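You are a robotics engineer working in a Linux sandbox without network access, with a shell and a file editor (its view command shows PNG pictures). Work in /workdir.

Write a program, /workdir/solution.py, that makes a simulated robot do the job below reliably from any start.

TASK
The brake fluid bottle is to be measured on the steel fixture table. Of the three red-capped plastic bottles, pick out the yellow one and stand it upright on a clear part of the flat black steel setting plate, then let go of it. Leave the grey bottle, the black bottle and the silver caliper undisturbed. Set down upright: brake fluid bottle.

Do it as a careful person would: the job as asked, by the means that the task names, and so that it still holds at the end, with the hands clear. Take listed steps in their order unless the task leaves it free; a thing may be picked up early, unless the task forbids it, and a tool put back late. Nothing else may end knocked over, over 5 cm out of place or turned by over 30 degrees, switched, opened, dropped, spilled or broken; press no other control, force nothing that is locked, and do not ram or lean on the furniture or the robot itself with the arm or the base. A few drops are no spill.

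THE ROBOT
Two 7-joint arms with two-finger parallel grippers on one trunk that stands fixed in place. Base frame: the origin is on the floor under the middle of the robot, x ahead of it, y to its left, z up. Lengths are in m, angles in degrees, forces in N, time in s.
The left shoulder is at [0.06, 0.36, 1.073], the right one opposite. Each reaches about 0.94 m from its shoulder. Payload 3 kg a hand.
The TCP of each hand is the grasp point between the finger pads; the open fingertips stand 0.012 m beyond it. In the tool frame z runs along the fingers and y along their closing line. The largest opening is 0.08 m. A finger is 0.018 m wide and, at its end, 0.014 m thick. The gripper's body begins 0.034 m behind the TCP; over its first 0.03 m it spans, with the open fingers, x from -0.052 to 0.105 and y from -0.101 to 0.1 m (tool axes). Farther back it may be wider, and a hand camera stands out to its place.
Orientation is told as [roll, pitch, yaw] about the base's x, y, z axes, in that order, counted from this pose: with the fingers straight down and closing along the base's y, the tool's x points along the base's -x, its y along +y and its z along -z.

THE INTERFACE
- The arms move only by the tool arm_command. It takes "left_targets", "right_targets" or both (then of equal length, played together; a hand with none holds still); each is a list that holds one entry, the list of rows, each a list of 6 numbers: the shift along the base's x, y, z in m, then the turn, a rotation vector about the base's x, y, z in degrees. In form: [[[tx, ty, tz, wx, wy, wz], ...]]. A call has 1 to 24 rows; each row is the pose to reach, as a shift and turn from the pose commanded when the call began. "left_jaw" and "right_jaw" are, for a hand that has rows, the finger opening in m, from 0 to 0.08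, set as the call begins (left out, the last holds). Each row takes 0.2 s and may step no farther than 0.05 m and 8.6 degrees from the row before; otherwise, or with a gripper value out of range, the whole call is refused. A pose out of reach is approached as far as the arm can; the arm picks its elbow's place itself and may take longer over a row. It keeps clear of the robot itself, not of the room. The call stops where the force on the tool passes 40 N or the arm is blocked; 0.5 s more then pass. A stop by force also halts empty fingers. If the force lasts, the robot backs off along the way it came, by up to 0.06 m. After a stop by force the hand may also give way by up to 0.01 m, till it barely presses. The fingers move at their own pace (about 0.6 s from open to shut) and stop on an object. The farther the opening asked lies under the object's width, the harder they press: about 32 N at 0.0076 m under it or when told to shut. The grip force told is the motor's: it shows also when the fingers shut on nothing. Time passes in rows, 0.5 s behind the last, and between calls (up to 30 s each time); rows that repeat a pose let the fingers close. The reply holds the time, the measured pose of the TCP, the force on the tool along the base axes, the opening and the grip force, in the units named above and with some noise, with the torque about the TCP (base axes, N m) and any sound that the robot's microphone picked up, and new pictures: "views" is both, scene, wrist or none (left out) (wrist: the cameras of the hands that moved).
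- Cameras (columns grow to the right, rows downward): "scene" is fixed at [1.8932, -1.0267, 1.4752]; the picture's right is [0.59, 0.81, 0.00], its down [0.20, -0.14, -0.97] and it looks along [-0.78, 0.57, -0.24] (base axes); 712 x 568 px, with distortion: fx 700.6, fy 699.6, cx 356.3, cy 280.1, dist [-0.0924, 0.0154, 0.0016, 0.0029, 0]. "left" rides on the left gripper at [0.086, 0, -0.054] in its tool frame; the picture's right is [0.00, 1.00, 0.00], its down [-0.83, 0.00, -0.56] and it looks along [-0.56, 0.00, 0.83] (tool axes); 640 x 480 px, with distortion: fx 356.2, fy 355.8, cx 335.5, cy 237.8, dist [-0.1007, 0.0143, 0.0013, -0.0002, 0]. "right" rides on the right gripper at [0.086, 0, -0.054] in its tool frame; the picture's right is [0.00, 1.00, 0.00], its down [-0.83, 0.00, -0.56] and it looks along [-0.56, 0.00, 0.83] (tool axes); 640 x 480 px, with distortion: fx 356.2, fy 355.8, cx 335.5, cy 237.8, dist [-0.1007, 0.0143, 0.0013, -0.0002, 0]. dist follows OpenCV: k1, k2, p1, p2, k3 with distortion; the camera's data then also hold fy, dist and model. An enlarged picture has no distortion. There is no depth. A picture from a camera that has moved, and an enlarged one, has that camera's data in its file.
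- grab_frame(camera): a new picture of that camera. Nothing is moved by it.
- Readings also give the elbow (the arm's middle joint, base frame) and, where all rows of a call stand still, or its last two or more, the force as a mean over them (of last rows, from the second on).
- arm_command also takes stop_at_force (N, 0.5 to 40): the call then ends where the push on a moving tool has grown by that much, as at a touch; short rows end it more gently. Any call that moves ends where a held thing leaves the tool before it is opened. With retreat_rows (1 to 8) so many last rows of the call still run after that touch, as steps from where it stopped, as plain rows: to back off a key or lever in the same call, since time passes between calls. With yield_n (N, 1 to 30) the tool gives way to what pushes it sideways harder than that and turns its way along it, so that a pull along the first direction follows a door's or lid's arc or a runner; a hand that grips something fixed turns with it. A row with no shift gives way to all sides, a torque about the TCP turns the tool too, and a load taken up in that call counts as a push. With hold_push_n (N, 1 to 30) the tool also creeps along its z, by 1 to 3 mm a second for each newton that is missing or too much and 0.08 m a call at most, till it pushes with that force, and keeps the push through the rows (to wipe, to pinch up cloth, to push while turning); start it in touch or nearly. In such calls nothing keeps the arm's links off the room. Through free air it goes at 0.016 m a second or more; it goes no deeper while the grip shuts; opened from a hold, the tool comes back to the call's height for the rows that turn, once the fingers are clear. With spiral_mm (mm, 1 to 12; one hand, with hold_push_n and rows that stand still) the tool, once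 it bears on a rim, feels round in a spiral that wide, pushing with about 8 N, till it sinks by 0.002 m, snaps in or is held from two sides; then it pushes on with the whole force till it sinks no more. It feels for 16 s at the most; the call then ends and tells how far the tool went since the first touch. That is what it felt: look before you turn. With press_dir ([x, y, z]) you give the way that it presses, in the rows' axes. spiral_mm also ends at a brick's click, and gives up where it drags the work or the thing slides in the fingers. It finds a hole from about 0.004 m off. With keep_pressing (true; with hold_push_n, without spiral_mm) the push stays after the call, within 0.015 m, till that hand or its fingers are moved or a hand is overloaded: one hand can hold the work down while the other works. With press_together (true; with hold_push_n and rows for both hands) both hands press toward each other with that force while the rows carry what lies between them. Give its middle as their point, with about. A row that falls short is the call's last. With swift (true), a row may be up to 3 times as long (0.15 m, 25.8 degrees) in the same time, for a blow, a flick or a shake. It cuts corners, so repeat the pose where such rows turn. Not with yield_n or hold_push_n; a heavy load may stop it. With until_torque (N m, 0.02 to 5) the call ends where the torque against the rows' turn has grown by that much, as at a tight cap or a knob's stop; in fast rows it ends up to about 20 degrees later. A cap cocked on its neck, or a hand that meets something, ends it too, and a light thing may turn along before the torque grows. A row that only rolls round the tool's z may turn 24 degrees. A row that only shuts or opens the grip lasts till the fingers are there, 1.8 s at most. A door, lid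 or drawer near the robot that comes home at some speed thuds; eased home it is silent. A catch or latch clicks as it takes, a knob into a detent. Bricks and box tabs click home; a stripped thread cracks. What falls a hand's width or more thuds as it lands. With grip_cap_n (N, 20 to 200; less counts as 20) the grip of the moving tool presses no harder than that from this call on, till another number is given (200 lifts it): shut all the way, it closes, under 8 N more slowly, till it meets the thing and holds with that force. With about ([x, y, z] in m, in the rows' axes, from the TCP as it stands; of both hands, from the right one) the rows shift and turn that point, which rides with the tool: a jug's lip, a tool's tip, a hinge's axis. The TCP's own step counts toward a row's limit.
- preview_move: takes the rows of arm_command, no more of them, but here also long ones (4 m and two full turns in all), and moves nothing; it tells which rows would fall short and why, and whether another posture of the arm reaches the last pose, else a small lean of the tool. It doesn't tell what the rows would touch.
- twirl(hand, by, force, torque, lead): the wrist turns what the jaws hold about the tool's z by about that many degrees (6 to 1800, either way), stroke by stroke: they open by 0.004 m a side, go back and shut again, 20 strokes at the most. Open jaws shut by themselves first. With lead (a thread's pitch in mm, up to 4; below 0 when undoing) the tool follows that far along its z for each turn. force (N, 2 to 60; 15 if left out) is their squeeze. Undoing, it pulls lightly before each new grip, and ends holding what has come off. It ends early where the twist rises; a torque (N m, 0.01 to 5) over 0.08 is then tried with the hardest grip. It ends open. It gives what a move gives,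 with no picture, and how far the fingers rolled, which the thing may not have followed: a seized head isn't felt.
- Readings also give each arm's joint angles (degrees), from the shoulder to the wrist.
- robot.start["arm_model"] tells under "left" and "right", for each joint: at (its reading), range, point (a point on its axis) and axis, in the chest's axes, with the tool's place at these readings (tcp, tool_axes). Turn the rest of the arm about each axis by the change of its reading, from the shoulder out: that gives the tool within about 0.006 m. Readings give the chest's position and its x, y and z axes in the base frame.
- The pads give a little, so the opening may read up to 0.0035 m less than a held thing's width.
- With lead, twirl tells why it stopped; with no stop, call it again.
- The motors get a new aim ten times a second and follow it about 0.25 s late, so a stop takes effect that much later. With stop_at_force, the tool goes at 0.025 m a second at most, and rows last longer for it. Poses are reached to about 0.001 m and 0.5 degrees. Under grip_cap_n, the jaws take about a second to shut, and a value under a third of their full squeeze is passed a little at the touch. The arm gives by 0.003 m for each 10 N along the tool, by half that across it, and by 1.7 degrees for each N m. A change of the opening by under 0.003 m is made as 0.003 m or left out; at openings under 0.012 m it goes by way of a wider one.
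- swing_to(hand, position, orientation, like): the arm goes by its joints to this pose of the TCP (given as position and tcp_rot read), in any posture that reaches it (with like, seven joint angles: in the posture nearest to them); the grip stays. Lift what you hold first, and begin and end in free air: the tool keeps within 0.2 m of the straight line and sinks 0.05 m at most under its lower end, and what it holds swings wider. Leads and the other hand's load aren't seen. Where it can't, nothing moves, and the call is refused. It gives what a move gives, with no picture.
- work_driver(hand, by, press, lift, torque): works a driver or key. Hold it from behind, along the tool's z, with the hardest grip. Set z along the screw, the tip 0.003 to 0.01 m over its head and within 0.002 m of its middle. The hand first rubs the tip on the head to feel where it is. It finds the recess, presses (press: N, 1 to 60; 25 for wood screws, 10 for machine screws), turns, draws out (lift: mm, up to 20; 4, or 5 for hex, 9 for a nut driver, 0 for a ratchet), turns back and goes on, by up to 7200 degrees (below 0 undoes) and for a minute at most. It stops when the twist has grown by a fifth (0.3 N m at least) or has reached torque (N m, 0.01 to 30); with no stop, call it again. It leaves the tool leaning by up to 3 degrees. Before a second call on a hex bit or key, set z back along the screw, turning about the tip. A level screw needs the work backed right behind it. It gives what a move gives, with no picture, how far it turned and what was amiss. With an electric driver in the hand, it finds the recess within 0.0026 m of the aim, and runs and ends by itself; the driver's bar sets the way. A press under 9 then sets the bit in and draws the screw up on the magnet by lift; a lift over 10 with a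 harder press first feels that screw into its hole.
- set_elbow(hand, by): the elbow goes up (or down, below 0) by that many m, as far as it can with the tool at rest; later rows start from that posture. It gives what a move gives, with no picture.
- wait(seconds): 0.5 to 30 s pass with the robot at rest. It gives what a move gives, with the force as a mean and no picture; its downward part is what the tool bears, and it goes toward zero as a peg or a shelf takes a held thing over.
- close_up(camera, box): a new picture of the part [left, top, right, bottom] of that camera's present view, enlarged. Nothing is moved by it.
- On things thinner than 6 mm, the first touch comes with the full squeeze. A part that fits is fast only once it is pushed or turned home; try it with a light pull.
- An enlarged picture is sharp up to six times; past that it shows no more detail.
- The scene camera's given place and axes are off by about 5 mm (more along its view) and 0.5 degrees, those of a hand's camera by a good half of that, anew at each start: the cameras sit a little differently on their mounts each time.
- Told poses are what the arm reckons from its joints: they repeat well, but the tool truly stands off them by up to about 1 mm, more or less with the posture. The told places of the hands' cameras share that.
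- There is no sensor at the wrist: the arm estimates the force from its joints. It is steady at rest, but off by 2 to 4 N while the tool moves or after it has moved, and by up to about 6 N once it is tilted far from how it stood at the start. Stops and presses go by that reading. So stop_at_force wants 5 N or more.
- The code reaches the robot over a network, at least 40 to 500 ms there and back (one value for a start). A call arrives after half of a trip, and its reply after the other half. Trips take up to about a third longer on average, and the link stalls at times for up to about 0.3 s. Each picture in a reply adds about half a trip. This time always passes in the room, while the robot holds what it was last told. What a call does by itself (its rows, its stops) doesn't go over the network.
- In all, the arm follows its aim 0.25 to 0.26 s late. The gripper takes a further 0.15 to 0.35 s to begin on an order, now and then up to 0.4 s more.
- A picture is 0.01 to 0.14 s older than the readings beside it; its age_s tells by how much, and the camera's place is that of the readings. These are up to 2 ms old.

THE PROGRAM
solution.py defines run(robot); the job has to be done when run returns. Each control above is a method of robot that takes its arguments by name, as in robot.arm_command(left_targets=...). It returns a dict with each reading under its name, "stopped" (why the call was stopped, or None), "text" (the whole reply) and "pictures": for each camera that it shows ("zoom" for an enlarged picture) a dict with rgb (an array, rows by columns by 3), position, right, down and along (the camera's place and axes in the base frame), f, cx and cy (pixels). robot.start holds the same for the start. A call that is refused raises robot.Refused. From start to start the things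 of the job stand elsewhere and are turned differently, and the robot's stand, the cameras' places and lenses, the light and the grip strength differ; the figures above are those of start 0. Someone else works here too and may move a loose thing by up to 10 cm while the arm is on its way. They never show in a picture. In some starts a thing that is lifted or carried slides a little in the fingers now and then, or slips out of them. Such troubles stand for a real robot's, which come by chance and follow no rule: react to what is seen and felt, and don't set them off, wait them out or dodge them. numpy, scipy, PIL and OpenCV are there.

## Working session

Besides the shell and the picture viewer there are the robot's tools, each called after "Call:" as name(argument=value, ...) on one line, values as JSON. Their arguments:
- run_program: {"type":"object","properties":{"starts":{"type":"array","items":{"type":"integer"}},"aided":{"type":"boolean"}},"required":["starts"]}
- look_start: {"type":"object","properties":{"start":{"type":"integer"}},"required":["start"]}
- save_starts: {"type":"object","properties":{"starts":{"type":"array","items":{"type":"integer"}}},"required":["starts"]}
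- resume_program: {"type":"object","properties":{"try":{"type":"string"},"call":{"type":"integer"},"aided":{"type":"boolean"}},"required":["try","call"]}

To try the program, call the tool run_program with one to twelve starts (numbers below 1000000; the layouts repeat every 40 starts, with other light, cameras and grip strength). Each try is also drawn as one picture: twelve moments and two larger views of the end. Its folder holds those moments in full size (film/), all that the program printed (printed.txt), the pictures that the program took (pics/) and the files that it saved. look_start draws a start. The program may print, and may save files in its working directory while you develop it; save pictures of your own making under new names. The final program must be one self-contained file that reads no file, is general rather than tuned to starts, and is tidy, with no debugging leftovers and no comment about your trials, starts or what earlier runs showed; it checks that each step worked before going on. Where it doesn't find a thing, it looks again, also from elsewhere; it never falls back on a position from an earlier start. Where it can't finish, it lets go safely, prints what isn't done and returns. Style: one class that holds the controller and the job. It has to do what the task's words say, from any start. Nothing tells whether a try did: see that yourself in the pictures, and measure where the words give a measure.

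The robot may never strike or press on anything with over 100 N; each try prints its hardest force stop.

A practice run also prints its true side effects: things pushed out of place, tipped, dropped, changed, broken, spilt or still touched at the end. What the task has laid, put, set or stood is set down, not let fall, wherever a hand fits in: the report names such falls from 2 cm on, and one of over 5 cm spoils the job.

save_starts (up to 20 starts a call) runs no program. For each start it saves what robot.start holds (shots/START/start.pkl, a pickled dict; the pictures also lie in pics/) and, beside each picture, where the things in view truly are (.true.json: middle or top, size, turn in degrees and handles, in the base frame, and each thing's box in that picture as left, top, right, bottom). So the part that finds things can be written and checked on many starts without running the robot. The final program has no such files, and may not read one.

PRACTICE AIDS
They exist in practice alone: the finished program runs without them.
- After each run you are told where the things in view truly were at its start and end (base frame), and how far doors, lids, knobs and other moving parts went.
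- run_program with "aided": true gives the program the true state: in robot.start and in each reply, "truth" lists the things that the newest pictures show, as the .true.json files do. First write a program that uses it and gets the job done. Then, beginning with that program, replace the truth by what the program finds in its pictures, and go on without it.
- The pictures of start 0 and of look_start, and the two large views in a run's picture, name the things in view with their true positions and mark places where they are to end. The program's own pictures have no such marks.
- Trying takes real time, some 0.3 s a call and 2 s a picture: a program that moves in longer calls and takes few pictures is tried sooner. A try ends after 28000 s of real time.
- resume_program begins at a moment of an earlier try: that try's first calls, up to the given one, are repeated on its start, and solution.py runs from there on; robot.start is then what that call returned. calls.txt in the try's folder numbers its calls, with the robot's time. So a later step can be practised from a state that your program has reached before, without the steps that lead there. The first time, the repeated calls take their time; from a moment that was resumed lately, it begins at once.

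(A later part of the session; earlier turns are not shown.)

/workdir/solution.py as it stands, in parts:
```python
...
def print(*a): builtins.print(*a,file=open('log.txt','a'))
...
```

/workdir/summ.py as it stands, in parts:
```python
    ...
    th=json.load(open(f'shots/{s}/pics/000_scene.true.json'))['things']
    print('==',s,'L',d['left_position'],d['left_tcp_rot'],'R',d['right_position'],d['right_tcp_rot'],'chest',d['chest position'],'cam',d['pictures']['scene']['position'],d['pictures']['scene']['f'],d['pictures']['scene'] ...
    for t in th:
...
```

Call:
run_program(starts=[0,2,4,7,8,10,12,13,14,15,16,18], aided=true)

```text
start 0: the program ran to its end; ended at 13 s after 4 calls; force stops 0; side effects: none; picture: runs/004_start0/film.png
truly, at the start (base frame, m): brake fluid bottle middle [0.631, 0.34, 1.011], turned 45.0 degrees; steel setting plate middle [0.659, -0.323, 0.909], turned -4.0 degrees; lid middle [0.631, 0.34, 1.115], turned 45.0 degrees; lid middle [0.591, 0.1, 1.115], turned 0.0 degrees; lid middle [0.591, -0.04, 1.115], turned 0.0 degrees; motor oil bottle middle [0.591, -0.04, 1.011], turned 0.0 degrees; motor oil bottle middle [0.591, 0.1, 1.011], turned 0.0 degrees; caliper slide middle [0.643, -0.389, 0.923], slid to 0.0 (shut 0.0, open 0.14); vernier caliper middle [0.745, -0.342, 0.92], turned 29.0 degrees
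truly, at the end (base frame, m): brake fluid bottle middle [0.631, 0.34, 1.011], turned 45.0 degrees; steel setting plate middle [0.659, -0.323, 0.909], turned -4.0 degrees; lid middle [0.631, 0.34, 1.115], turned 45.0 degrees; lid middle [0.591, 0.1, 1.115], turned 0.0 degrees; motor oil bottle middle [0.591, 0.1, 1.011], turned 0.0 degrees; lid middle [0.591, -0.04, 1.115], turned 0.0 degrees; motor oil bottle middle [0.591, -0.04, 1.011], turned 0.0 degrees
truly, parts that move: caliper slide slides from 0 (shut) to 140 (open) mm: 0 at the start, 0 to 0 on the way, 0 at the end

start 2: the program ran to its end; ended at 12 s after 4 calls; force stops 0; side effects: none; picture: runs/004_start2/film.png
truly, at the start (base frame, m): brake fluid bottle middle [0.744, 0.37, 1.011], turned 55.0 degrees; steel setting plate middle [0.767, -0.235, 0.909], turned -4.0 degrees; lid middle [0.7, 0.188, 1.115], turned 0.0 degrees; lid middle [0.7, 0.048, 1.115], turned 0.0 degrees; lid middle [0.744, 0.37, 1.115], turned 54.0 degrees; motor oil bottle middle [0.7, 0.188, 1.011], turned 0.0 degrees; motor oil bottle middle [0.7, 0.048, 1.011], turned 0.0 degrees
truly, at the end (base frame, m): brake fluid bottle middle [0.744, 0.37, 1.011], turned 55.0 degrees; steel setting plate middle [0.767, -0.235, 0.909], turned -4.0 degrees; lid middle [0.744, 0.37, 1.115], turned 54.0 degrees; lid middle [0.7, 0.188, 1.115], turned 0.0 degrees; motor oil bottle middle [0.7, 0.188, 1.011], turned 0.0 degrees; lid middle [0.7, 0.048, 1.115], turned 0.0 degrees; motor oil bottle middle [0.7, 0.048, 1.011], turned 0.0 degrees

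start 4: the program ran to its end; ended at 13 s after 4 calls; force stops 0; side effects: none; picture: runs/004_start4/film.png
truly, at the start (base frame, m): brake fluid bottle middle [0.56, 0.44, 1.011], turned 56.0 degrees; steel setting plate middle [0.636, -0.273, 0.909], turned -4.0 degrees; lid middle [0.569, 0.01, 1.115], turned 0.0 degrees; lid middle [0.569, 0.15, 1.115], turned 0.0 degrees; lid middle [0.56, 0.44, 1.115], turned 56.0 degrees; motor oil bottle middle [0.569, 0.01, 1.011], turned 0.0 degrees; motor oil bottle middle [0.569, 0.15, 1.011], turned 0.0 degrees; caliper slide middle [0.62, -0.339, 0.923], slid to 0.0 (shut 0.0, open 0.14); vernier caliper middle [0.722, -0.292, 0.92], turned 29.0 degrees
truly, at the end (base frame, m): brake fluid bottle middle [0.56, 0.44, 1.011], turned 56.0 degrees; steel setting plate middle [0.636, -0.273, 0.909], turned -4.0 degrees; lid middle [0.56, 0.44, 1.115], turned 56.0 degrees; lid middle [0.569, 0.15, 1.115], turned 0.0 degrees; motor oil bottle middle [0.569, 0.15, 1.011], turned 0.0 degrees; lid middle [0.569, 0.01, 1.115], turned 0.0 degrees
truly, parts that move: caliper slide slides from 0 (shut) to 140 (open) mm: 0 at the start, 0 to 0 on the way, 0 at the end

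start 7: the program ran to its end; ended at 12 s after 4 calls; force stops 0; side effects: none; picture: runs/004_start7/film.png
truly, at the start (base frame, m): brake fluid bottle middle [0.769, 0.108, 1.011], turned 75.0 degrees; steel setting plate middle [0.717, -0.398, 0.909], turned -4.0 degrees; lid middle [0.65, -0.115, 1.115], turned 0.0 degrees; motor oil bottle middle [0.65, -0.115, 1.011], turned 0.0 degrees; caliper slide middle [0.701, -0.464, 0.923], slid to 0.0 (shut 0.0, open 0.14); vernier caliper middle [0.803, -0.417, 0.92], turned 29.0 degrees; lid middle [0.65, 0.025, 1.115], turned 0.0 degrees
truly, at the end (base frame, m): brake fluid bottle middle [0.769, 0.108, 1.011], turned 75.0 degrees; steel setting plate middle [0.717, -0.398, 0.909], turned -4.0 degrees; lid middle [0.769, 0.108, 1.115], turned 75.0 degrees; lid middle [0.65, 0.025, 1.115], turned 0.0 degrees; motor oil bottle middle [0.65, 0.025, 1.011], turned 0.0 degrees; lid middle [0.65, -0.115, 1.115], turned 0.0 degrees; motor oil bottle middle [0.65, -0.115, 1.011], turned 0.0 degrees
truly, parts that move: caliper slide slides from 0 (shut) to 140 (open) mm: 0 at the start, 0 to 0 on the way, 0 at the end

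start 8: the program ran to its end; ended at 14 s after 4 calls; force stops 0; side effects: none; picture: runs/004_start8/film.png
truly, at the start (base frame, m): brake fluid bottle middle [0.891, 0.386, 1.011], turned -153.0 degrees; steel setting plate middle [0.785, -0.273, 0.909], turned -4.0 degrees; lid middle [0.718, 0.01, 1.115], turned 0.0 degrees; caliper slide middle [0.769, -0.339, 0.923], slid to 0.0 (shut 0.0, open 0.14); vernier caliper middle [0.871, -0.292, 0.92], turned 29.0 degrees; motor oil bottle middle [0.718, 0.01, 1.011], turned 0.0 degrees
truly, at the end (base frame, m): brake fluid bottle middle [0.891, 0.386, 1.011], turned -153.0 degrees; steel setting plate middle [0.785, -0.273, 0.909], turned -4.0 degrees; lid middle [0.891, 0.386, 1.115], turned -153.0 degrees; lid middle [0.718, 0.15, 1.115], turned 0.0 degrees; motor oil bottle middle [0.718, 0.15, 1.011], turned 0.0 degrees; fixture power switch middle [1.195, 0.35, 1.024], turned to 0.0 degrees (shut 0.0, open 90.0); fixture test button middle [1.195, 0.5, 1.02], slid to -0.0 (shut 0.0, open 0.005); lid middle [0.718, 0.01, 1.115], turned 0.0 degrees; motor oil bottle middle [0.718, 0.01, 1.011], turned 0.0 degrees
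truly, parts that move: caliper slide slides from 0 (shut) to 140 (open) mm: 0 at the start, 0 to 0 on the way, 0 at the end; fixture power switch turns from 0 (shut) to 90 (open) degrees: 0 at the start, 0 to 0 on the way, 0 at the end; fixture test button slides from 0 (shut) to 5 (open) mm: -0 at the start, -0 to -0 on the way, -0 at the end

start 10: the program ran to its end; ended at 12 s after 4 calls; force stops 0; side effects: none; picture: runs/004_start10/film.png
truly, at the start (base frame, m): brake fluid bottle middle [0.792, 0.092, 1.011], turned 15.0 degrees; steel setting plate middle [0.689, -0.323, 0.909], turned -4.0 degrees; lid middle [0.622, 0.1, 1.115], turned 0.0 degrees; lid middle [0.792, 0.092, 1.115], turned 15.0 degrees; motor oil bottle middle [0.622, 0.1, 1.011], turned 0.0 degrees; lid middle [0.622, -0.04, 1.115], turned 0.0 degrees; motor oil bottle middle [0.622, -0.04, 1.011], turned 0.0 degrees; caliper slide middle [0.673, -0.389, 0.923], slid to 0.0 (shut 0.0, open 0.14); vernier caliper middle [0.775, -0.342, 0.92], turned 29.0 degrees
truly, at the end (base frame, m): brake fluid bottle middle [0.792, 0.092, 1.011], turned 15.0 degrees; steel setting plate middle [0.689, -0.323, 0.909], turned -4.0 degrees; lid middle [0.792, 0.092, 1.115], turned 15.0 degrees; lid middle [0.622, 0.1, 1.115], turned 0.0 degrees; lid middle [0.622, -0.04, 1.115], turned 0.0 degrees; motor oil bottle middle [0.622, 0.1, 1.011], turned 0.0 degrees; motor oil bottle middle [0.622, -0.04, 1.011], turned 0.0 degrees
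truly, parts that move: caliper slide slides from 0 (shut) to 140 (open) mm: 0 at the start, 0 to 0 on the way, 0 at the end

start 12: the program ran to its end; ended at 12 s after 4 calls; force stops 0; side effects: none; picture: runs/004_start12/film.png
truly, at the start (base frame, m): brake fluid bottle middle [0.658, 0.389, 1.011], turned -147.0 degrees; steel setting plate middle [0.602, -0.273, 0.909], turned -4.0 degrees; lid middle [0.534, 0.15, 1.115], turned 0.0 degrees; lid middle [0.658, 0.389, 1.115], turned -147.0 degrees; motor oil bottle middle [0.534, 0.15, 1.011], turned 0.0 degrees; lid middle [0.534, 0.01, 1.115], turned 0.0 degrees; vernier caliper middle [0.688, -0.292, 0.92], turned 29.0 degrees; caliper slide middle [0.586, -0.339, 0.923], slid to 0.0 (shut 0.0, open 0.14); motor oil bottle middle [0.534, 0.01, 1.011], turned 0.0 degrees
truly, at the end (base frame, m): brake fluid bottle middle [0.658, 0.389, 1.011], turned -147.0 degrees; steel setting plate middle [0.602, -0.273, 0.909], turned -4.0 degrees; lid middle [0.658, 0.389, 1.115], turned -147.0 degrees; lid middle [0.534, 0.15, 1.115], turned 0.0 degrees; motor oil bottle middle [0.534, 0.15, 1.011], turned 0.0 degrees; lid middle [0.534, 0.01, 1.115], turned 0.0 degrees; motor oil bottle middle [0.534, 0.01, 1.011], turned 0.0 degrees
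truly, parts that move: caliper slide slides from 0 (shut) to 140 (open) mm: 0 at the start, 0 to 0 on the way, 0 at the end

start 13: the program ran to its end; ended at 13 s after 4 calls; force stops 0; side effects: none; picture: runs/004_start13/film.png
truly, at the start (base frame, m): brake fluid bottle middle [0.786, 0.112, 1.011], turned 90.0 degrees; steel setting plate middle [0.767, -0.481, 0.909], turned -4.0 degrees; lid middle [0.7, -0.058, 1.115], turned 0.0 degrees; lid middle [0.7, -0.198, 1.115], turned 0.0 degrees; lid middle [0.786, 0.112, 1.115], turned 90.0 degrees; motor oil bottle middle [0.7, -0.198, 1.011], turned 0.0 degrees; motor oil bottle middle [0.7, -0.058, 1.011], turned 0.0 degrees; caliper slide middle [0.751, -0.547, 0.923], slid to 0.0 (shut 0.0, open 0.14)
truly, at the end (base frame, m): brake fluid bottle middle [0.786, 0.112, 1.011], turned 90.0 degrees; steel setting plate middle [0.767, -0.481, 0.909], turned -4.0 degrees; lid middle [0.786, 0.112, 1.115], turned 90.0 degrees; lid middle [0.7, -0.058, 1.115], turned 0.0 degrees; motor oil bottle middle [0.7, -0.058, 1.011], turned 0.0 degrees; lid middle [0.7, -0.198, 1.115], turned 0.0 degrees; motor oil bottle middle [0.7, -0.198, 1.011], turned 0.0 degrees
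truly, parts that move: caliper slide slides from 0 (shut) to 140 (open) mm: 0 at the start, 0 to 0 on the way, 0 at the end

start 14: the program ran to its end; ended at 13 s after 4 calls; force stops 0; side effects: none; picture: runs/004_start14/film.png
truly, at the start (base frame, m): brake fluid bottle middle [0.706, 0.43, 1.011], turned -85.0 degrees; steel setting plate middle [0.858, -0.323, 0.909], turned -4.0 degrees; lid middle [0.79, -0.04, 1.115], turned 0.0 degrees; lid middle [0.706, 0.43, 1.115], turned -86.0 degrees; lid middle [0.79, 0.1, 1.115], turned 0.0 degrees; motor oil bottle middle [0.79, -0.04, 1.011], turned 0.0 degrees; motor oil bottle middle [0.79, 0.1, 1.011], turned 0.0 degrees; caliper slide middle [0.842, -0.389, 0.923], slid to 0.0 (shut 0.0, open 0.14); vernier caliper middle [0.944, -0.342, 0.92], turned 29.0 degrees
truly, at the end (base frame, m): brake fluid bottle middle [0.706, 0.43, 1.011], turned -85.0 degrees; steel setting plate middle [0.858, -0.323, 0.909], turned -4.0 degrees; lid middle [0.706, 0.43, 1.115], turned -86.0 degrees; lid middle [0.79, 0.1, 1.115], turned 0.0 degrees; motor oil bottle middle [0.79, 0.1, 1.011], turned 0.0 degrees
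truly, parts that move: caliper slide slides from 0 (shut) to 140 (open) mm: 0 at the start, 0 to 0 on the way, 0 at the end

start 15: the program ran to its end; ended at 14 s after 4 calls; force stops 0; side effects: none; picture: runs/004_start15/film.png
truly, at the start (base frame, m): brake fluid bottle middle [0.682, 0.567, 1.011], turned -142.0 degrees; steel setting plate middle [0.817, -0.146, 0.909], turned -4.0 degrees; lid middle [0.75, 0.137, 1.115], turned 0.0 degrees; motor oil bottle middle [0.75, 0.137, 1.011], turned 0.0 degrees; caliper slide middle [0.801, -0.212, 0.923], slid to 0.0 (shut 0.0, open 0.14); vernier caliper middle [0.903, -0.165, 0.92], turned 29.0 degrees; lid middle [0.75, 0.277, 1.115], turned 0.0 degrees; lid middle [0.682, 0.567, 1.115], turned -142.0 degrees; motor oil bottle middle [0.75, 0.277, 1.011], turned 0.0 degrees
truly, at the end (base frame, m): brake fluid bottle middle [0.682, 0.567, 1.011], turned -142.0 degrees; steel setting plate middle [0.817, -0.146, 0.909], turned -4.0 degrees; lid middle [0.682, 0.567, 1.115], turned -142.0 degrees; lid middle [0.75, 0.277, 1.115], turned 0.0 degrees; motor oil bottle middle [0.75, 0.277, 1.011], turned 0.0 degrees; lid middle [0.75, 0.137, 1.115], turned 0.0 degrees
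truly, parts that move: caliper slide slides from 0 (shut) to 140 (open) mm: 0 at the start, 0 to 0 on the way, 0 at the end

start 16: the program ran to its end; ended at 11 s after 4 calls; force stops 0; side effects: none; picture: runs/004_start16/film.png
truly, at the start (base frame, m): brake fluid bottle middle [0.636, 0.458, 1.011], turned 62.0 degrees; steel setting plate middle [0.657, -0.323, 0.909], turned -4.0 degrees; lid middle [0.59, -0.04, 1.115], turned 0.0 degrees; lid middle [0.59, 0.1, 1.115], turned 0.0 degrees; lid middle [0.636, 0.458, 1.115], turned 62.0 degrees; motor oil bottle middle [0.59, -0.04, 1.011], turned 0.0 degrees; motor oil bottle middle [0.59, 0.1, 1.011], turned 0.0 degrees; vernier caliper middle [0.743, -0.342, 0.92], turned 29.0 degrees; caliper slide middle [0.641, -0.389, 0.923], slid to 0.0 (shut 0.0, open 0.14)
truly, at the end (base frame, m): brake fluid bottle middle [0.636, 0.458, 1.011], turned 62.0 degrees; steel setting plate middle [0.657, -0.323, 0.909], turned -4.0 degrees; lid middle [0.636, 0.458, 1.115], turned 62.0 degrees; lid middle [0.59, 0.1, 1.115], turned 0.0 degrees; motor oil bottle middle [0.59, 0.1, 1.011], turned 0.0 degrees; lid middle [0.59, -0.04, 1.115], turned 0.0 degrees
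truly, parts that move: caliper slide slides from 0 (shut) to 140 (open) mm: 0 at the start, 0 to 0 on the way, 0 at the end

start 18: the program ran to its end; ended at 12 s after 4 calls; force stops 0; side effects: none; picture: runs/004_start18/film.png
truly, at the start (base frame, m): brake fluid bottle middle [0.618, 0.074, 1.011], turned 73.0 degrees; steel setting plate middle [0.808, -0.373, 0.909], turned -4.0 degrees; lid middle [0.618, 0.074, 1.115], turned 73.0 degrees; lid middle [0.741, 0.05, 1.115], turned 0.0 degrees; lid middle [0.741, -0.09, 1.115], turned 0.0 degrees; motor oil bottle middle [0.741, 0.05, 1.011], turned 0.0 degrees; motor oil bottle middle [0.741, -0.09, 1.011], turned 0.0 degrees
truly, at the end (base frame, m): brake fluid bottle middle [0.618, 0.074, 1.011], turned 73.0 degrees; steel setting plate middle [0.808, -0.373, 0.909], turned -4.0 degrees; lid middle [0.618, 0.074, 1.115], turned 73.0 degrees; lid middle [0.741, 0.05, 1.115], turned 0.0 degrees; lid middle [0.741, -0.09, 1.115], turned 0.0 degrees; motor oil bottle middle [0.741, 0.05, 1.011], turned 0.0 degrees; motor oil bottle middle [0.741, -0.09, 1.011], turned 0.0 degrees
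```

```bash
cd /workdir; cat > data.py <<'E'
import pickle,glob,json,re,numpy as np
def truth(s):
    th=[]
    for c in ('scene','left','right'): th+=json.load(open(f'shots/{s}/pics/000_{c}.true.json'))['things']
    g=lambda n:[t for t in th if t['name']==n]
    return dict(bottle=g('brake fluid bottle')[0],plate=g('steel setting plate')[0],caps=np.unique([t['centre'] for t in g('lid')],axis=0))
def sets():
    for f in sorted(glob.glob('runs/00[34]_start*/log.pkl')):
        s=int(re.search(r'start(\d+)',f).group(1))
        yield s,dict(pickle.load(open(f,'rb'))),truth(s)
E
cat > t1.py <<'E'
import cv2,numpy as np
from data import *
def project(p,P):
    v=np.asarray(P)-p['position']; z=np.maximum(v@p['along'],1e-3); x=v@p['right']/z; y=v@p['down']/z
    k1,k2,p1,p2,k3=p['dist']; r=x*x+y*y; g=1+r*(k1+r*(k2+r*k3))
    return np.stack([p['cx']+p['f']*(x*g+2*p1*x*y+p2*(r+2*x*x)),p['cy']+p['fy']*(y*g+p1*(r+2*y*y)+2*p2*x*y)],-1)
rows=[]
for s,L,T in list(sets())[::2]:
    p=L['survey']['pictures']['right']; c=T['plate']['centre']
    X,Y=np.meshgrid(c[0]+np.arange(-0.23,0.23,0.002)[:230],c[1]+np.arange(-0.23,0.23,0.002)[:230],indexing='ij')
    uv=project(p,np.stack([X,Y,0*X+0.918],-1)).astype(np.float32)
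    im=cv2.remap(p['rgb'],uv[...,0],uv[...,1],cv2.INTER_LINEAR)
    f=np.log(im.astype(np.float32)+12)
    G=lambda a,s:cv2.GaussianBlur(a,(0,0),s)
    hue=G(f[...,0]-f[...,1],2); g=f.mean(2)
    tex=np.log(G(np.abs(G(g,0.8)-G(g,2)),2.5)+1e-3)
    n=lambda a,k:np.repeat(np.clip(128+k*(a-np.median(a)),0,255).astype(np.uint8)[...,None],3,2)
    rows.append(np.vstack([np.clip(im*1.8,0,255).astype(np.uint8),n(hue,900),n(tex,90)]))
cv2.imwrite('pics/a.png',np.hstack(rows)[...,::-1])
E
python3 t1.py
```

```text
(no output)
```

View /workdir/pics/a.png

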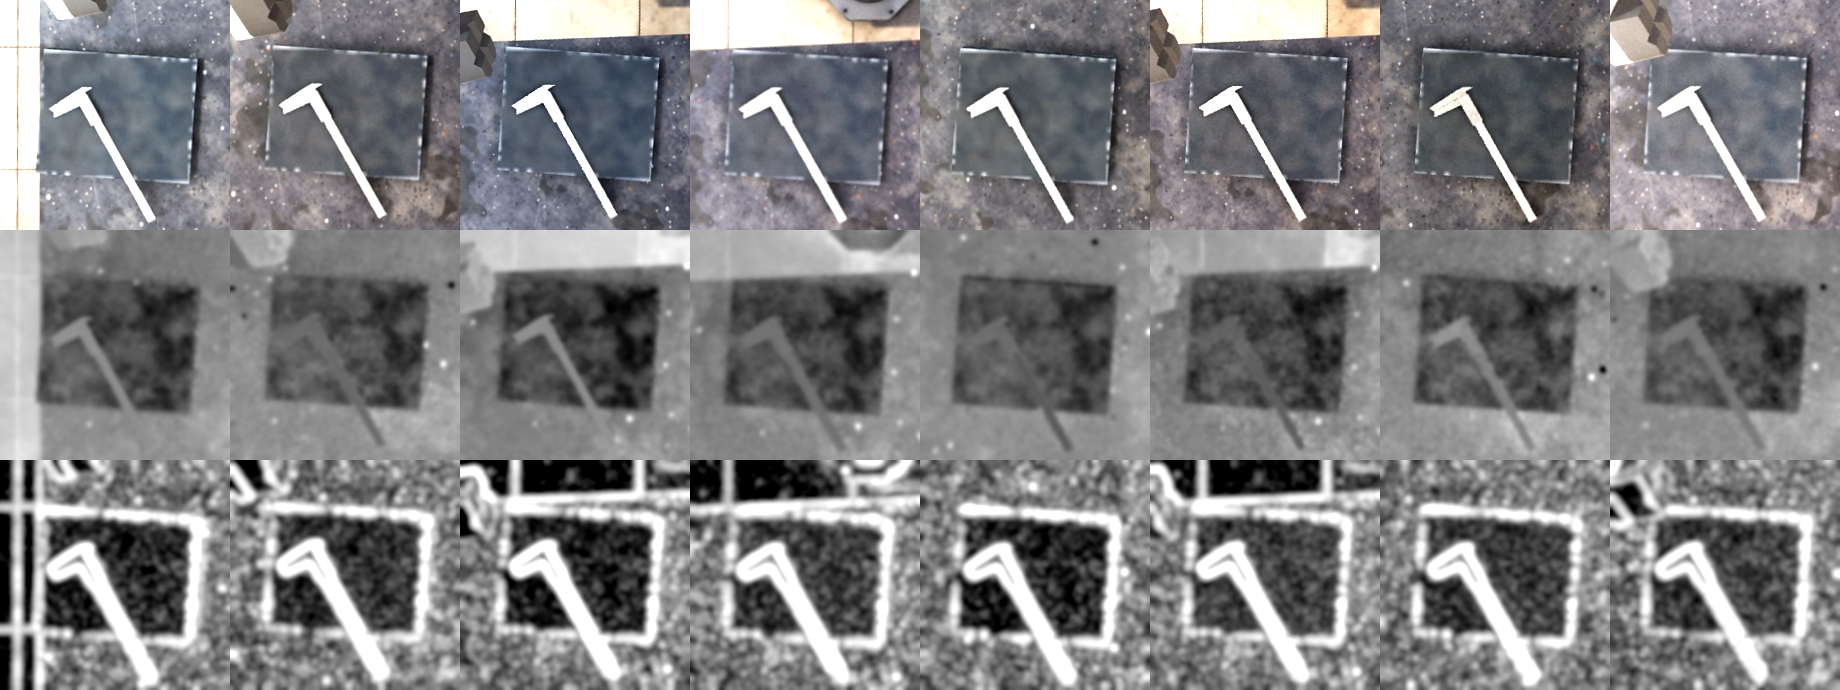

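```bash
cd /workdir; cat > main.py <<'E'
"""Stand the yellow brake fluid bottle on a clear part of the steel setting plate.

Both hand cameras survey the table from above. The bottle is taken at its cap and carried
just above the table, round the other bottles. Where one arm cannot reach both ends of the
way, the bottle is stood on the table in between and the other arm goes on with it.
"""
import cv2
import numpy as np
from scipy import ndimage, sparse
from scipy.optimize import least_squares, minimize
from scipy.sparse.csgraph import dijkstra
from scipy.spatial.transform import Rotation

# The things of the job (m).
CAP_RADIUS, CAP_HEIGHT = 0.0198, 0.020
CAP_LEVEL = 0.215  # middle of the cap over the bottle's foot
BODY_HALF = np.array([0.0585, 0.029])
BODY_RADIUS, BODY_HEIGHT = 0.060, 0.158
PLATE_HALF = np.array([0.125, 0.155])
PLATE_HEIGHT = 0.018

# The robot. Hand parts are rounded boxes in the tool frame: middle, half size, rounding.
SIDE = {"left": 1.0, "right": -1.0}
FINGERS_DOWN = Rotation.from_matrix(np.diag([-1.0, 1.0, -1.0]))
OPEN = 0.08
WRIST_BEHIND, WRIST_ASIDE = 0.207, 0.088
STRETCH_MIN, STRETCH_EASY, STRETCH_MAX = 0.28, 0.66, 0.708  # from shoulder to wrist
HAND_PARTS = (
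    ((0.0, 0.0, -0.067), (0.030, 0.103, 0.033), 0.0),
    ((0.026, 0.0, -0.060), (0.080, 0.030, 0.026), 0.0),
    ((0.0, 0.0, -0.190), (0.0, 0.0, 0.050), 0.055),
    ((-WRIST_ASIDE, 0.0, -WRIST_BEHIND), (0.0, 0.080, 0.0), 0.060),
)

# How the job is done.
UP = np.array([0.0, 0.0, 1.0])
VIEWPOINTS = ((0.42, 0.26, 1.56), (0.56, 0.22, 1.52), (0.44, 0.46, 1.56), (0.33, 0.24, 1.58))
TILTS = (20.0, 32.0, 45.0, 58.0)  # of the hand; more tilt reaches farther
HOVER, CARRY_LIFT = 0.06, 0.016
STAGE_LENGTH = 0.14  # carried between two looks
SLIDE_LIMIT = 0.006
RELAY_COST = 0.5
MAX_ROUNDS = 12

# Maps of the table: a fine one for pictures and a coarse one for routes.
MAP_ORIGIN, MAP_END = np.array([0.24, -0.90]), np.array([1.14, 0.90])
FINE, COARSE = 0.003, 0.01


class BottleJob:
    """Controller and job. A step that fails raises RuntimeError, and a new round begins."""

    def __init__(self, robot):
        self.robot = robot
        self.readings = dict(robot.start)
        self.commanded = {hand: self.pose(hand) for hand in SIDE}
        chest = np.array(robot.start["chest position"])
        self.shoulder = {hand: chest + [0.06, 0.36 * side, 0.0] for hand, side in SIDE.items()}
        self.fine, self.coarse = self.grid(FINE), self.grid(COARSE)
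        self.cells = self.coarse.reshape(-1, 2)
        self.links = self.grid_links(self.coarse.shape[:2])
        self.table_z = None
        self.table_edge = None  # inward normal and offset of the near edge
        self.cap = None  # middle of the yellow bottle's cap
        self.yaw = None  # of the yellow bottle's long side
        self.others = []  # middles of the other bottles' caps
        self.plate = None  # x, y, yaw
        self.clutter = np.zeros(self.fine.shape[:2], bool)  # what lies on the plate
        self.holder = None  # the hand that grips the bottle
        self.tilt = None
        self.grip_z = None  # height of the gripping TCP with the bottle's foot on the table
        self.grip_yaw = None  # the bottle's yaw less the hand's heading
        self.grip_depth = None  # the cap's height over the TCP when it was gripped
        self.slide = 0.0

    # ------------------------------------------------------------------ geometry

    @staticmethod
    def grid(step):
        axes = [np.arange(low, high, step) for low, high in zip(MAP_ORIGIN, MAP_END)]
        return np.stack(np.meshgrid(*axes, indexing="ij"), axis=-1)

    @staticmethod
    def grid_links(shape):
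        """Pairs of neighbouring cells, as two arrays of flat indices."""
        index = np.arange(shape[0] * shape[1]).reshape(shape)
        pairs = ((index[1:], index[:-1]), (index[:, 1:], index[:, :-1]),
                 (index[1:, 1:], index[:-1, :-1]), (index[1:, :-1], index[:-1, 1:]))
        return tuple(np.concatenate([pair[end].ravel() for pair in pairs]) for end in (0, 1))

    @staticmethod
    def sample(fine_map, xy):
        index = np.moveaxis((xy - MAP_ORIGIN) / FINE, -1, 0)
        return ndimage.map_coordinates(fine_map, index, order=1, mode="nearest")

    @staticmethod
    def turned(xy, degrees):
        z = (xy[..., 0] + 1j * xy[..., 1]) * np.exp(1j * np.radians(degrees))
        return np.stack([z.real, z.imag], axis=-1)

    @staticmethod
    def at_height(xy, z):
        return np.concatenate([xy, np.full(xy.shape[:-1] + (1,), z)], axis=-1)

    @staticmethod
    def box_distance(points, half):
        """Distance from a box about the origin, below zero inside it."""
        beyond = np.abs(points) - half
        return np.linalg.norm(np.maximum(beyond, 0), axis=-1) + np.minimum(beyond.max(axis=-1), 0)

    @staticmethod
    def circle(radius, count=24):
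        angle = np.linspace(0, 2 * np.pi, count, endpoint=False)
        return radius * np.stack([np.cos(angle), np.sin(angle)], axis=-1)

    def footprint(self, xy, yaw):
        """Outline of a bottle at each place; a circle that holds it where yaw is None."""
        if yaw is None:
            return xy[..., None, :] + self.circle(BODY_RADIUS)
        unit = self.circle(1.0)
        rounded = BODY_HALF * unit / np.linalg.norm(unit, ord=4, axis=1, keepdims=True)
        return xy[..., None, :] + self.turned(rounded, np.asarray(yaw)[..., None])

    def plate_distance(self, xy):
        return self.box_distance(self.turned(xy - self.plate[:2], -self.plate[2]), PLATE_HALF)

    def clutter_distances(self):
        if not self.clutter.any():
            return np.ones(self.clutter.shape)
        return ndimage.distance_transform_edt(~self.clutter) * FINE

    # ------------------------------------------------------------------- cameras

    @staticmethod
    def lens(picture):
        matrix = np.array([[picture["f"], 0, picture["cx"]],
                           [0, picture.get("fy", picture["f"]), picture["cy"]], [0, 0, 1]])
        axes = np.array([picture["right"], picture["down"], picture["along"]])
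        return matrix, np.asarray(picture.get("dist", np.zeros(5)), float), axes

    def project(self, picture, points):
        matrix, (k1, k2, p1, p2, k3), axes = self.lens(picture)
        local = (points - picture["position"]) @ axes.T
        x, y = np.moveaxis(local[..., :2] / np.maximum(local[..., 2:], 0.01), -1, 0)
        r2 = np.minimum(x * x + y * y, 3.0)
        radial = 1 + r2 * (k1 + r2 * (k2 + r2 * k3))
        bent = np.stack([x * radial + 2 * p1 * x * y + p2 * (r2 + 2 * x * x),
                         y * radial + 2 * p2 * x * y + p1 * (r2 + 2 * y * y)], axis=-1)
        return bent * matrix.diagonal()[:2] + matrix[:2, 2]

    def rays(self, picture, pixels):
        matrix, dist, axes = self.lens(picture)
        flat = cv2.undistortPoints(pixels.reshape(-1, 1, 2).astype(float), matrix, dist)
        return self.at_height(flat[:, 0], 1.0) @ axes

    def silhouette(self, picture, points):
        """Mask of the pixels that the convex hull of these points covers."""
        mask = np.zeros(picture["rgb"].shape[:2], np.uint8)
        pixels = np.clip(self.project(picture, points), -5000, 5000).round().astype(np.int32)
        return cv2.fillConvexPoly(mask, cv2.convexHull(pixels), 1)

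    def bottle_silhouette(self, picture, cap, yaw, from_height=0.0):
        outline, foot = self.footprint(cap[:2], yaw), cap[2] - CAP_LEVEL
        return self.silhouette(picture, np.vstack([
            self.at_height(outline, foot + from_height), self.at_height(outline, foot + BODY_HEIGHT),
            self.at_height(cap[:2] + self.circle(CAP_RADIUS), cap[2] - CAP_HEIGHT / 2)]))

    def top_view(self, picture, z):
        """Log colours of the level z on the fine map, and where no finger or bottle hides it."""
        hidden = self.bottle_silhouette(picture, self.cap, self.yaw)
        for other in self.others:
            hidden |= self.bottle_silhouette(picture, other, None)
        for corners in picture["fingers"]:
            hidden |= self.silhouette(picture, corners)
        free = 1 - cv2.dilate(hidden, np.ones((15, 15), np.uint8))
        pixels = self.project(picture, self.at_height(self.fine, z)).astype(np.float32)
        colours = cv2.remap(picture["rgb"], pixels, None, cv2.INTER_LINEAR).astype(np.float32)
        return np.log(colours + 12), cv2.remap(free, pixels, None, cv2.INTER_NEAREST) > 0

    @staticmethod
    def colour_mask(picture, hue, spread, saturation):
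        smooth = cv2.GaussianBlur(picture["rgb"].astype(np.float32) / 255, (0, 0), 0.7)
        h, s, v = cv2.split(cv2.cvtColor(smooth, cv2.COLOR_RGB2HSV))
        near = np.abs((h - hue + 180) % 360 - 180) < spread
        return (near & (s > saturation) & (s * v > 0.2)).astype(np.uint8)

    # --------------------------------------------------------------- the bottles

    def fit_cap(self, picture, outline):
        """Middle of the upright cap that has this outline, or None if no cap has it."""
        rays, eye = self.rays(picture, outline), picture["position"]
        rays /= np.linalg.norm(rays, axis=1, keepdims=True)
        if rays[:, 2].max() > -0.1:
            return None

        def misses(cap):
            top, bottom = (eye[:2] + rays[:, :2] * (cap[2] + dz - eye[2]) / rays[:, 2:] - cap[:2]
                           for dz in (CAP_HEIGHT / 2, -CAP_HEIGHT / 2))
            span = bottom - top
            share = np.clip(-(top * span).sum(1) / ((span * span).sum(1) + 1e-12), 0, 1)
            return np.linalg.norm(top + share[:, None] * span, axis=1) - CAP_RADIUS

        middle = rays.mean(axis=0)
        guess = eye + middle * CAP_RADIUS / np.linalg.norm(rays - middle, axis=1).mean()
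        fit = least_squares(misses, guess, loss="cauchy", f_scale=0.0005, x_scale=0.01)
        pixel = np.linalg.norm(fit.x - eye) / picture["f"]
        fits = np.mean(np.abs(fit.fun) < 0.0006 + pixel) > 0.75
        on_map = np.all((MAP_ORIGIN < fit.x[:2]) & (fit.x[:2] < MAP_END))
        return fit.x if fits and on_map else None

    def caps_in(self, picture):
        """The red caps in a picture: each one's middle and how yellow the shoulder under it is."""
        red = self.colour_mask(picture, 0, 16, 0.42)
        red = cv2.morphologyEx(red, cv2.MORPH_CLOSE, np.ones((3, 3), np.uint8))
        yellow = self.colour_mask(picture, 50, 18, 0.3)
        found = []
        for contour in cv2.findContours(red, cv2.RETR_EXTERNAL, cv2.CHAIN_APPROX_SIMPLE)[0]:
            hull = cv2.convexHull(contour)
            if cv2.contourArea(hull) < 150:
                continue
            blob = cv2.fillConvexPoly(np.zeros_like(red), hull, 1)
            outline = cv2.findContours(blob, cv2.RETR_EXTERNAL, cv2.CHAIN_APPROX_NONE)[0][0][:, 0]
            inside = np.all((outline > 1) & (outline < np.array(red.shape[::-1]) - 2), axis=1)
            cap = self.fit_cap(picture, outline[inside]) if inside.mean() > 0.65 else None
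            if cap is not None:
                shoulder = self.silhouette(picture, cap + self.at_height(self.circle(0.032), -0.04))
                shoulder &= 1 - blob
                found.append((cap, (yellow & shoulder).sum() / max(shoulder.sum(), 1)))
        return found

    @staticmethod
    def on_level(eye, point, z):
        return eye + (point - eye) * (z - eye[2]) / (point[2] - eye[2])

    @staticmethod
    def triangulate(sightings):
        """The point nearest to the lines of sight (eye, point, ...)."""
        matrix, vector = np.zeros((3, 3)), np.zeros(3)
        for eye, point, _ in sightings:
            ray = (point - eye) / np.linalg.norm(point - eye)
            across = np.eye(3) - 0.995 * np.outer(ray, ray)
            matrix += across
            vector += across @ point
        return np.linalg.solve(matrix, vector)

    def find_bottles(self, pictures):
        """Place the upright bottles and the table's level; tell whether the yellow one is there."""
        groups = []
        for picture in pictures:
            for cap, yellow in self.caps_in(picture):
                gaps = [np.linalg.norm(self.triangulate(group) - cap) for group in groups]
                if min(gaps, default=1.0) > 0.075:
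                    groups.append([])
                    gaps.append(0.0)
                groups[int(np.argmin(gaps))].append((picture["position"], cap, yellow))
        yellowness = [np.mean([sighting[2] for sighting in group]) for group in groups]
        if max(yellowness, default=0.0) < 0.4:
            return False
        target = groups.pop(int(np.argmax(yellowness)))
        levels = [self.triangulate(group)[2] for group in groups if len(group) > 1]
        if not levels:
            return False
        level = np.median(levels)
        self.table_z = level - CAP_LEVEL

        def place(group):
            return self.triangulate(group) if len(group) > 1 else self.on_level(*group[0][:2], level)

        self.cap = place(target)
        self.others = [place(group) for group in groups if abs(group[0][1][2] - level) < 0.07]
        self.yaw = self.find_yaw(pictures)
        return abs(target[0][1][2] - level) < 0.08

    def find_yaw(self, pictures):
        """The yaw at which the bottle's outline best follows the border of the yellow."""
        yaws = np.arange(0.0, 180.0, 3.0)
        scores = np.zeros(len(yaws))
        band = np.ones((7, 7), np.uint8)
        for picture in pictures:
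            yellow = self.colour_mask(picture, 50, 18, 0.3)
            for i, yaw in enumerate(yaws):
                shape = self.bottle_silhouette(picture, self.cap, yaw)
                inner, outer = shape - cv2.erode(shape, band), cv2.dilate(shape, band) - shape
                scores[i] += cv2.mean(yellow, inner)[0] - cv2.mean(yellow, outer)[0]
        return yaws[np.argmax(scores)]

    def follow_others(self, pictures):
        """Take over the new place of another bottle that has been moved."""
        level = self.table_z + CAP_LEVEL
        for picture in pictures:
            seen = [self.on_level(picture["position"], cap, level) for cap, _ in self.caps_in(picture)
                    if abs(cap[2] - level) < 0.05]
            seen = [cap for cap in seen if np.linalg.norm(cap[:2] - self.cap[:2]) > 0.06]
            missed = [i for i, other in enumerate(self.others)
                      if all(np.linalg.norm(cap - other) > 0.02 for cap in seen)]
            for cap in seen:
                gaps = [np.linalg.norm(cap - other) for other in self.others]
                if missed and min(gaps) > 0.02:
                    moved = min(missed, key=gaps.__getitem__)
                    missed.remove(moved)
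                    self.others[moved] = cap

    # --------------------------------------------------- the plate and the table

    def plate_evidence(self, pictures):
        """Fine map: +1 for the plate's greenish black, -1 for the table's colour, 0 for unknown."""
        total = np.zeros(self.fine.shape[:2], np.float32)
        for picture in pictures:
            colours, visible = self.top_view(picture, self.table_z + PLATE_HEIGHT)
            if not visible.any():
                continue
            colours = cv2.GaussianBlur(colours, (0, 0), 1.2)
            light, tint = colours.mean(axis=2), colours[..., 1] - colours[..., 0]
            dark = visible & (light < np.percentile(light[visible], 30) + 0.55)
            tint -= np.median(tint[dark])
            total += np.clip(tint / 0.035 - 1, -1, 1) * (dark & (tint < 0.3) | visible & (tint < -0.04))
        return np.clip(total, -1, 1)

    def plate_score(self, evidence, plate):
        """How well the evidence changes across this plate's rim: 1 at best."""
        unit = self.circle(1.0, 160)
        square = unit / np.abs(unit).max(axis=1, keepdims=True)
        offsets = np.array([0.003, 0.008, 0.014, 0.02])[:, None, None]
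        inner, outer = (
            self.sample(evidence, plate[:2] + self.turned(square * (PLATE_HALF + way * offsets), plate[2]))
            for way in (-1, 1))
        return (inner - outer).mean() / 2

    def find_plate(self, pictures):
        """Place the plate, unless its known place fits as well; tell whether it is seen."""
        evidence = self.plate_evidence(pictures)
        coarse = self.sample(cv2.blur(evidence, (3, 3)), self.coarse)
        window = np.moveaxis(np.mgrid[-24:25, -24:25], 0, -1) * COARSE
        candidates = []
        for yaw in np.arange(-90.0, 90.0, 4.0):
            distance = self.box_distance(self.turned(window, -yaw), PLATE_HALF)
            kernel = np.clip(-distance / COARSE, -1, 1) * (np.abs(distance) < 0.035)
            match = cv2.filter2D(coarse, -1, kernel, borderType=cv2.BORDER_CONSTANT)
            candidates.append((match.max(), *self.cells[np.argmax(match)], yaw))
        guess = np.array(max(candidates)[1:])
        simplex = guess + np.vstack([np.zeros(3), np.diag([0.008, 0.008, 2.0])])
        fit = minimize(lambda plate: -self.plate_score(evidence, plate), guess, method="Nelder-Mead",
                       options={"initial_simplex": simplex, "xatol": 0.01})
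        if -fit.fun < 0.35:
            return False
        if self.plate is None or -fit.fun > self.plate_score(evidence, self.plate) + 0.05:
            self.plate = fit.x
        return True

    def find_clutter(self, pictures):
        """Renew, where it is in view, the map of the bright things that lie on the plate."""
        seen, bright = np.zeros_like(self.clutter), np.zeros_like(self.clutter)
        on_plate = self.plate_distance(self.fine) < -0.012
        for picture in pictures:
            colours, visible = self.top_view(picture, self.table_z + PLATE_HEIGHT)
            if (visible & on_plate).sum() < 0.1 * on_plate.sum():
                continue
            colours -= np.median(colours[visible & on_plate], axis=0)
            silver = (colours.mean(axis=2) > 0.5) & (colours[..., 0] - colours[..., 2] < 0.3)
            bright |= ndimage.binary_opening(silver & visible, np.ones((3, 3)))
            seen |= visible
        labels, _ = ndimage.label(bright | self.clutter & ~seen)
        self.clutter = np.isin(labels, labels[on_plate | self.clutter]) & (labels > 0)

    def find_table_edge(self, pictures):
        """The line, before the bottles, where the pale floor gives way to the dark table."""
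        pale = np.zeros(self.fine.shape[:2])
        for picture in pictures:
            colours, visible = self.top_view(picture, self.table_z)
            red = colours[..., 0]
            pale += np.clip((red - np.percentile(red[visible], 30)) / 0.35 - 1, -1, 1) * visible
        caps = np.array([self.cap] + self.others)[:, :2]
        candidates = []
        for angle in np.arange(-20.0, 20.5, 1.0):
            normal = self.turned(np.array([1.0, 0.0]), angle)
            bins = np.maximum(self.fine @ normal / FINE, 0).astype(int)
            profile = np.bincount(bins.ravel(), pale.ravel())
            step = ndimage.correlate1d(profile, [1.0] * 6 + [-1.0] * 6)
            step = step[:int((caps @ normal).min() / FINE)]
            candidates.append((step.max(), angle, np.argmax(step) * FINE))
        strength, angle, offset = max(candidates)
        self.table_edge = (self.turned(np.array([1.0, 0.0]), angle), offset)
        return strength

    # -------------------------------------------------------------------- routes

    def heading(self, hand, xy):
        """The hand points away from its shoulder, a little outward to spare the wrist's range."""
        away = xy - self.shoulder[hand][:2]
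        return np.degrees(np.arctan2(away[..., 1], away[..., 0])) + 8.0 * SIDE[hand]

    def orientation(self, hand, xy, tilt, spin=180.0):
        """Fingers down and outward by tilt; spun half round, the camera is on the upper side."""
        angles = [self.heading(hand, np.asarray(xy)), -tilt, -spin * SIDE[hand]]
        return Rotation.from_euler("ZYZ", angles, degrees=True) * FINGERS_DOWN

    def in_tool_frame(self, hand, tilt, points, lift):
        """Points as the tool sees them while it holds the bottle over each cell."""
        offset = points - self.at_height(self.cells, self.table_z + CAP_LEVEL + lift)[:, None]
        offset[..., :2] = self.turned(offset, -self.heading(hand, self.cells)[:, None])
        axes = Rotation.from_euler("YZ", [-tilt, 180.0], degrees=True) * FINGERS_DOWN
        return offset @ axes.as_matrix()

    def arm_costs(self, hand, tilt, lift):
        """For each cell: the cost of the arm's stretch and of the hand's nearness to other caps."""
        shoulder = self.in_tool_frame(hand, tilt, self.shoulder[hand][None], 0.03)[:, 0]
        stretch = np.hypot(np.hypot(*shoulder[:, :2].T) - WRIST_ASIDE, shoulder[:, 2] + WRIST_BEHIND)
        cost = (np.maximum(stretch - STRETCH_EASY, 0) / 0.02) ** 2
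        for other in self.others:
            rim = other + self.at_height(self.circle(CAP_RADIUS, 8), CAP_HEIGHT / 2 + 0.003)
            local = self.in_tool_frame(hand, tilt, rim, lift)
            gap = np.min([self.box_distance(local - middle, half).min(axis=1) - rounding
                          for middle, half, rounding in HAND_PARTS], axis=0)
            cost += 30 * np.exp(-gap / 0.005)
        return np.where((STRETCH_MIN < stretch) & (stretch < STRETCH_MAX), cost, np.inf)

    def bottle_costs(self, yaws):
        """For each cell: the cost of passing it, of pausing on the table there and of ending there."""
        outline = self.footprint(self.cells, yaws)
        gap = self.sample(self.clutter_distances(), outline).min(axis=1)
        for other in self.others:
            gap = np.minimum(gap, np.linalg.norm(outline - other[:2], axis=2).min(axis=1) - BODY_RADIUS)
            gap[np.linalg.norm(self.cells - other[:2], axis=1) < BODY_RADIUS] = -BODY_RADIUS
        normal, offset = self.table_edge
        overhang = np.clip(0.07 + offset - self.cells @ normal, 0, 0.1)
        passing = 1 + 60 * np.exp(-gap / 0.01) + (overhang / 0.018) ** 2
        from_plate = self.plate_distance(outline)
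        on_table = np.min([gap, from_plate.min(axis=1), (outline @ normal).min(axis=1) - offset], axis=0)
        on_plate = np.minimum(gap, -from_plate.max(axis=1))
        pausing = np.where(on_table > 0.012, 3 * np.exp(-on_table / 0.012), np.inf)
        ending = np.where(on_plate > 0.008, 10 * np.exp(-on_plate / 0.015), np.inf)
        return passing, pausing, ending

    def spread(self, passing, initial):
        """Least cost of a way to each cell from cells with an initial cost, and the cells before."""
        a, b = self.links
        count = len(self.cells)
        weight = (passing[a] + passing[b]) / 2 * np.linalg.norm(self.cells[a] - self.cells[b], axis=1)
        weight = np.concatenate([weight, initial + 1e-9])
        a, b = np.concatenate([a, np.full(count, count)]), np.concatenate([b, np.arange(count)])
        usable = np.isfinite(weight)
        graph = sparse.csr_matrix((weight[usable], (a[usable], b[usable])), shape=(count + 1,) * 2)
        cost, before = dijkstra(graph, directed=False, indices=count, return_predecessors=True)
        return cost[:count], before[:count]

    def plan(self, grips, stop_soon=False):
        """The best of these grips (hand, tilt) and its route: to the plate, or to a place for a new grip."""
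        standing = {(hand, tilt): 0.1 * self.arm_costs(hand, tilt, 0.0) for hand in SIDE for tilt in TILTS}
        moving = {grip: self.arm_costs(*grip, CARRY_LIFT) for grip in standing}
        passing, _, ending = self.bottle_costs(None)
        if not np.isfinite(ending).any():
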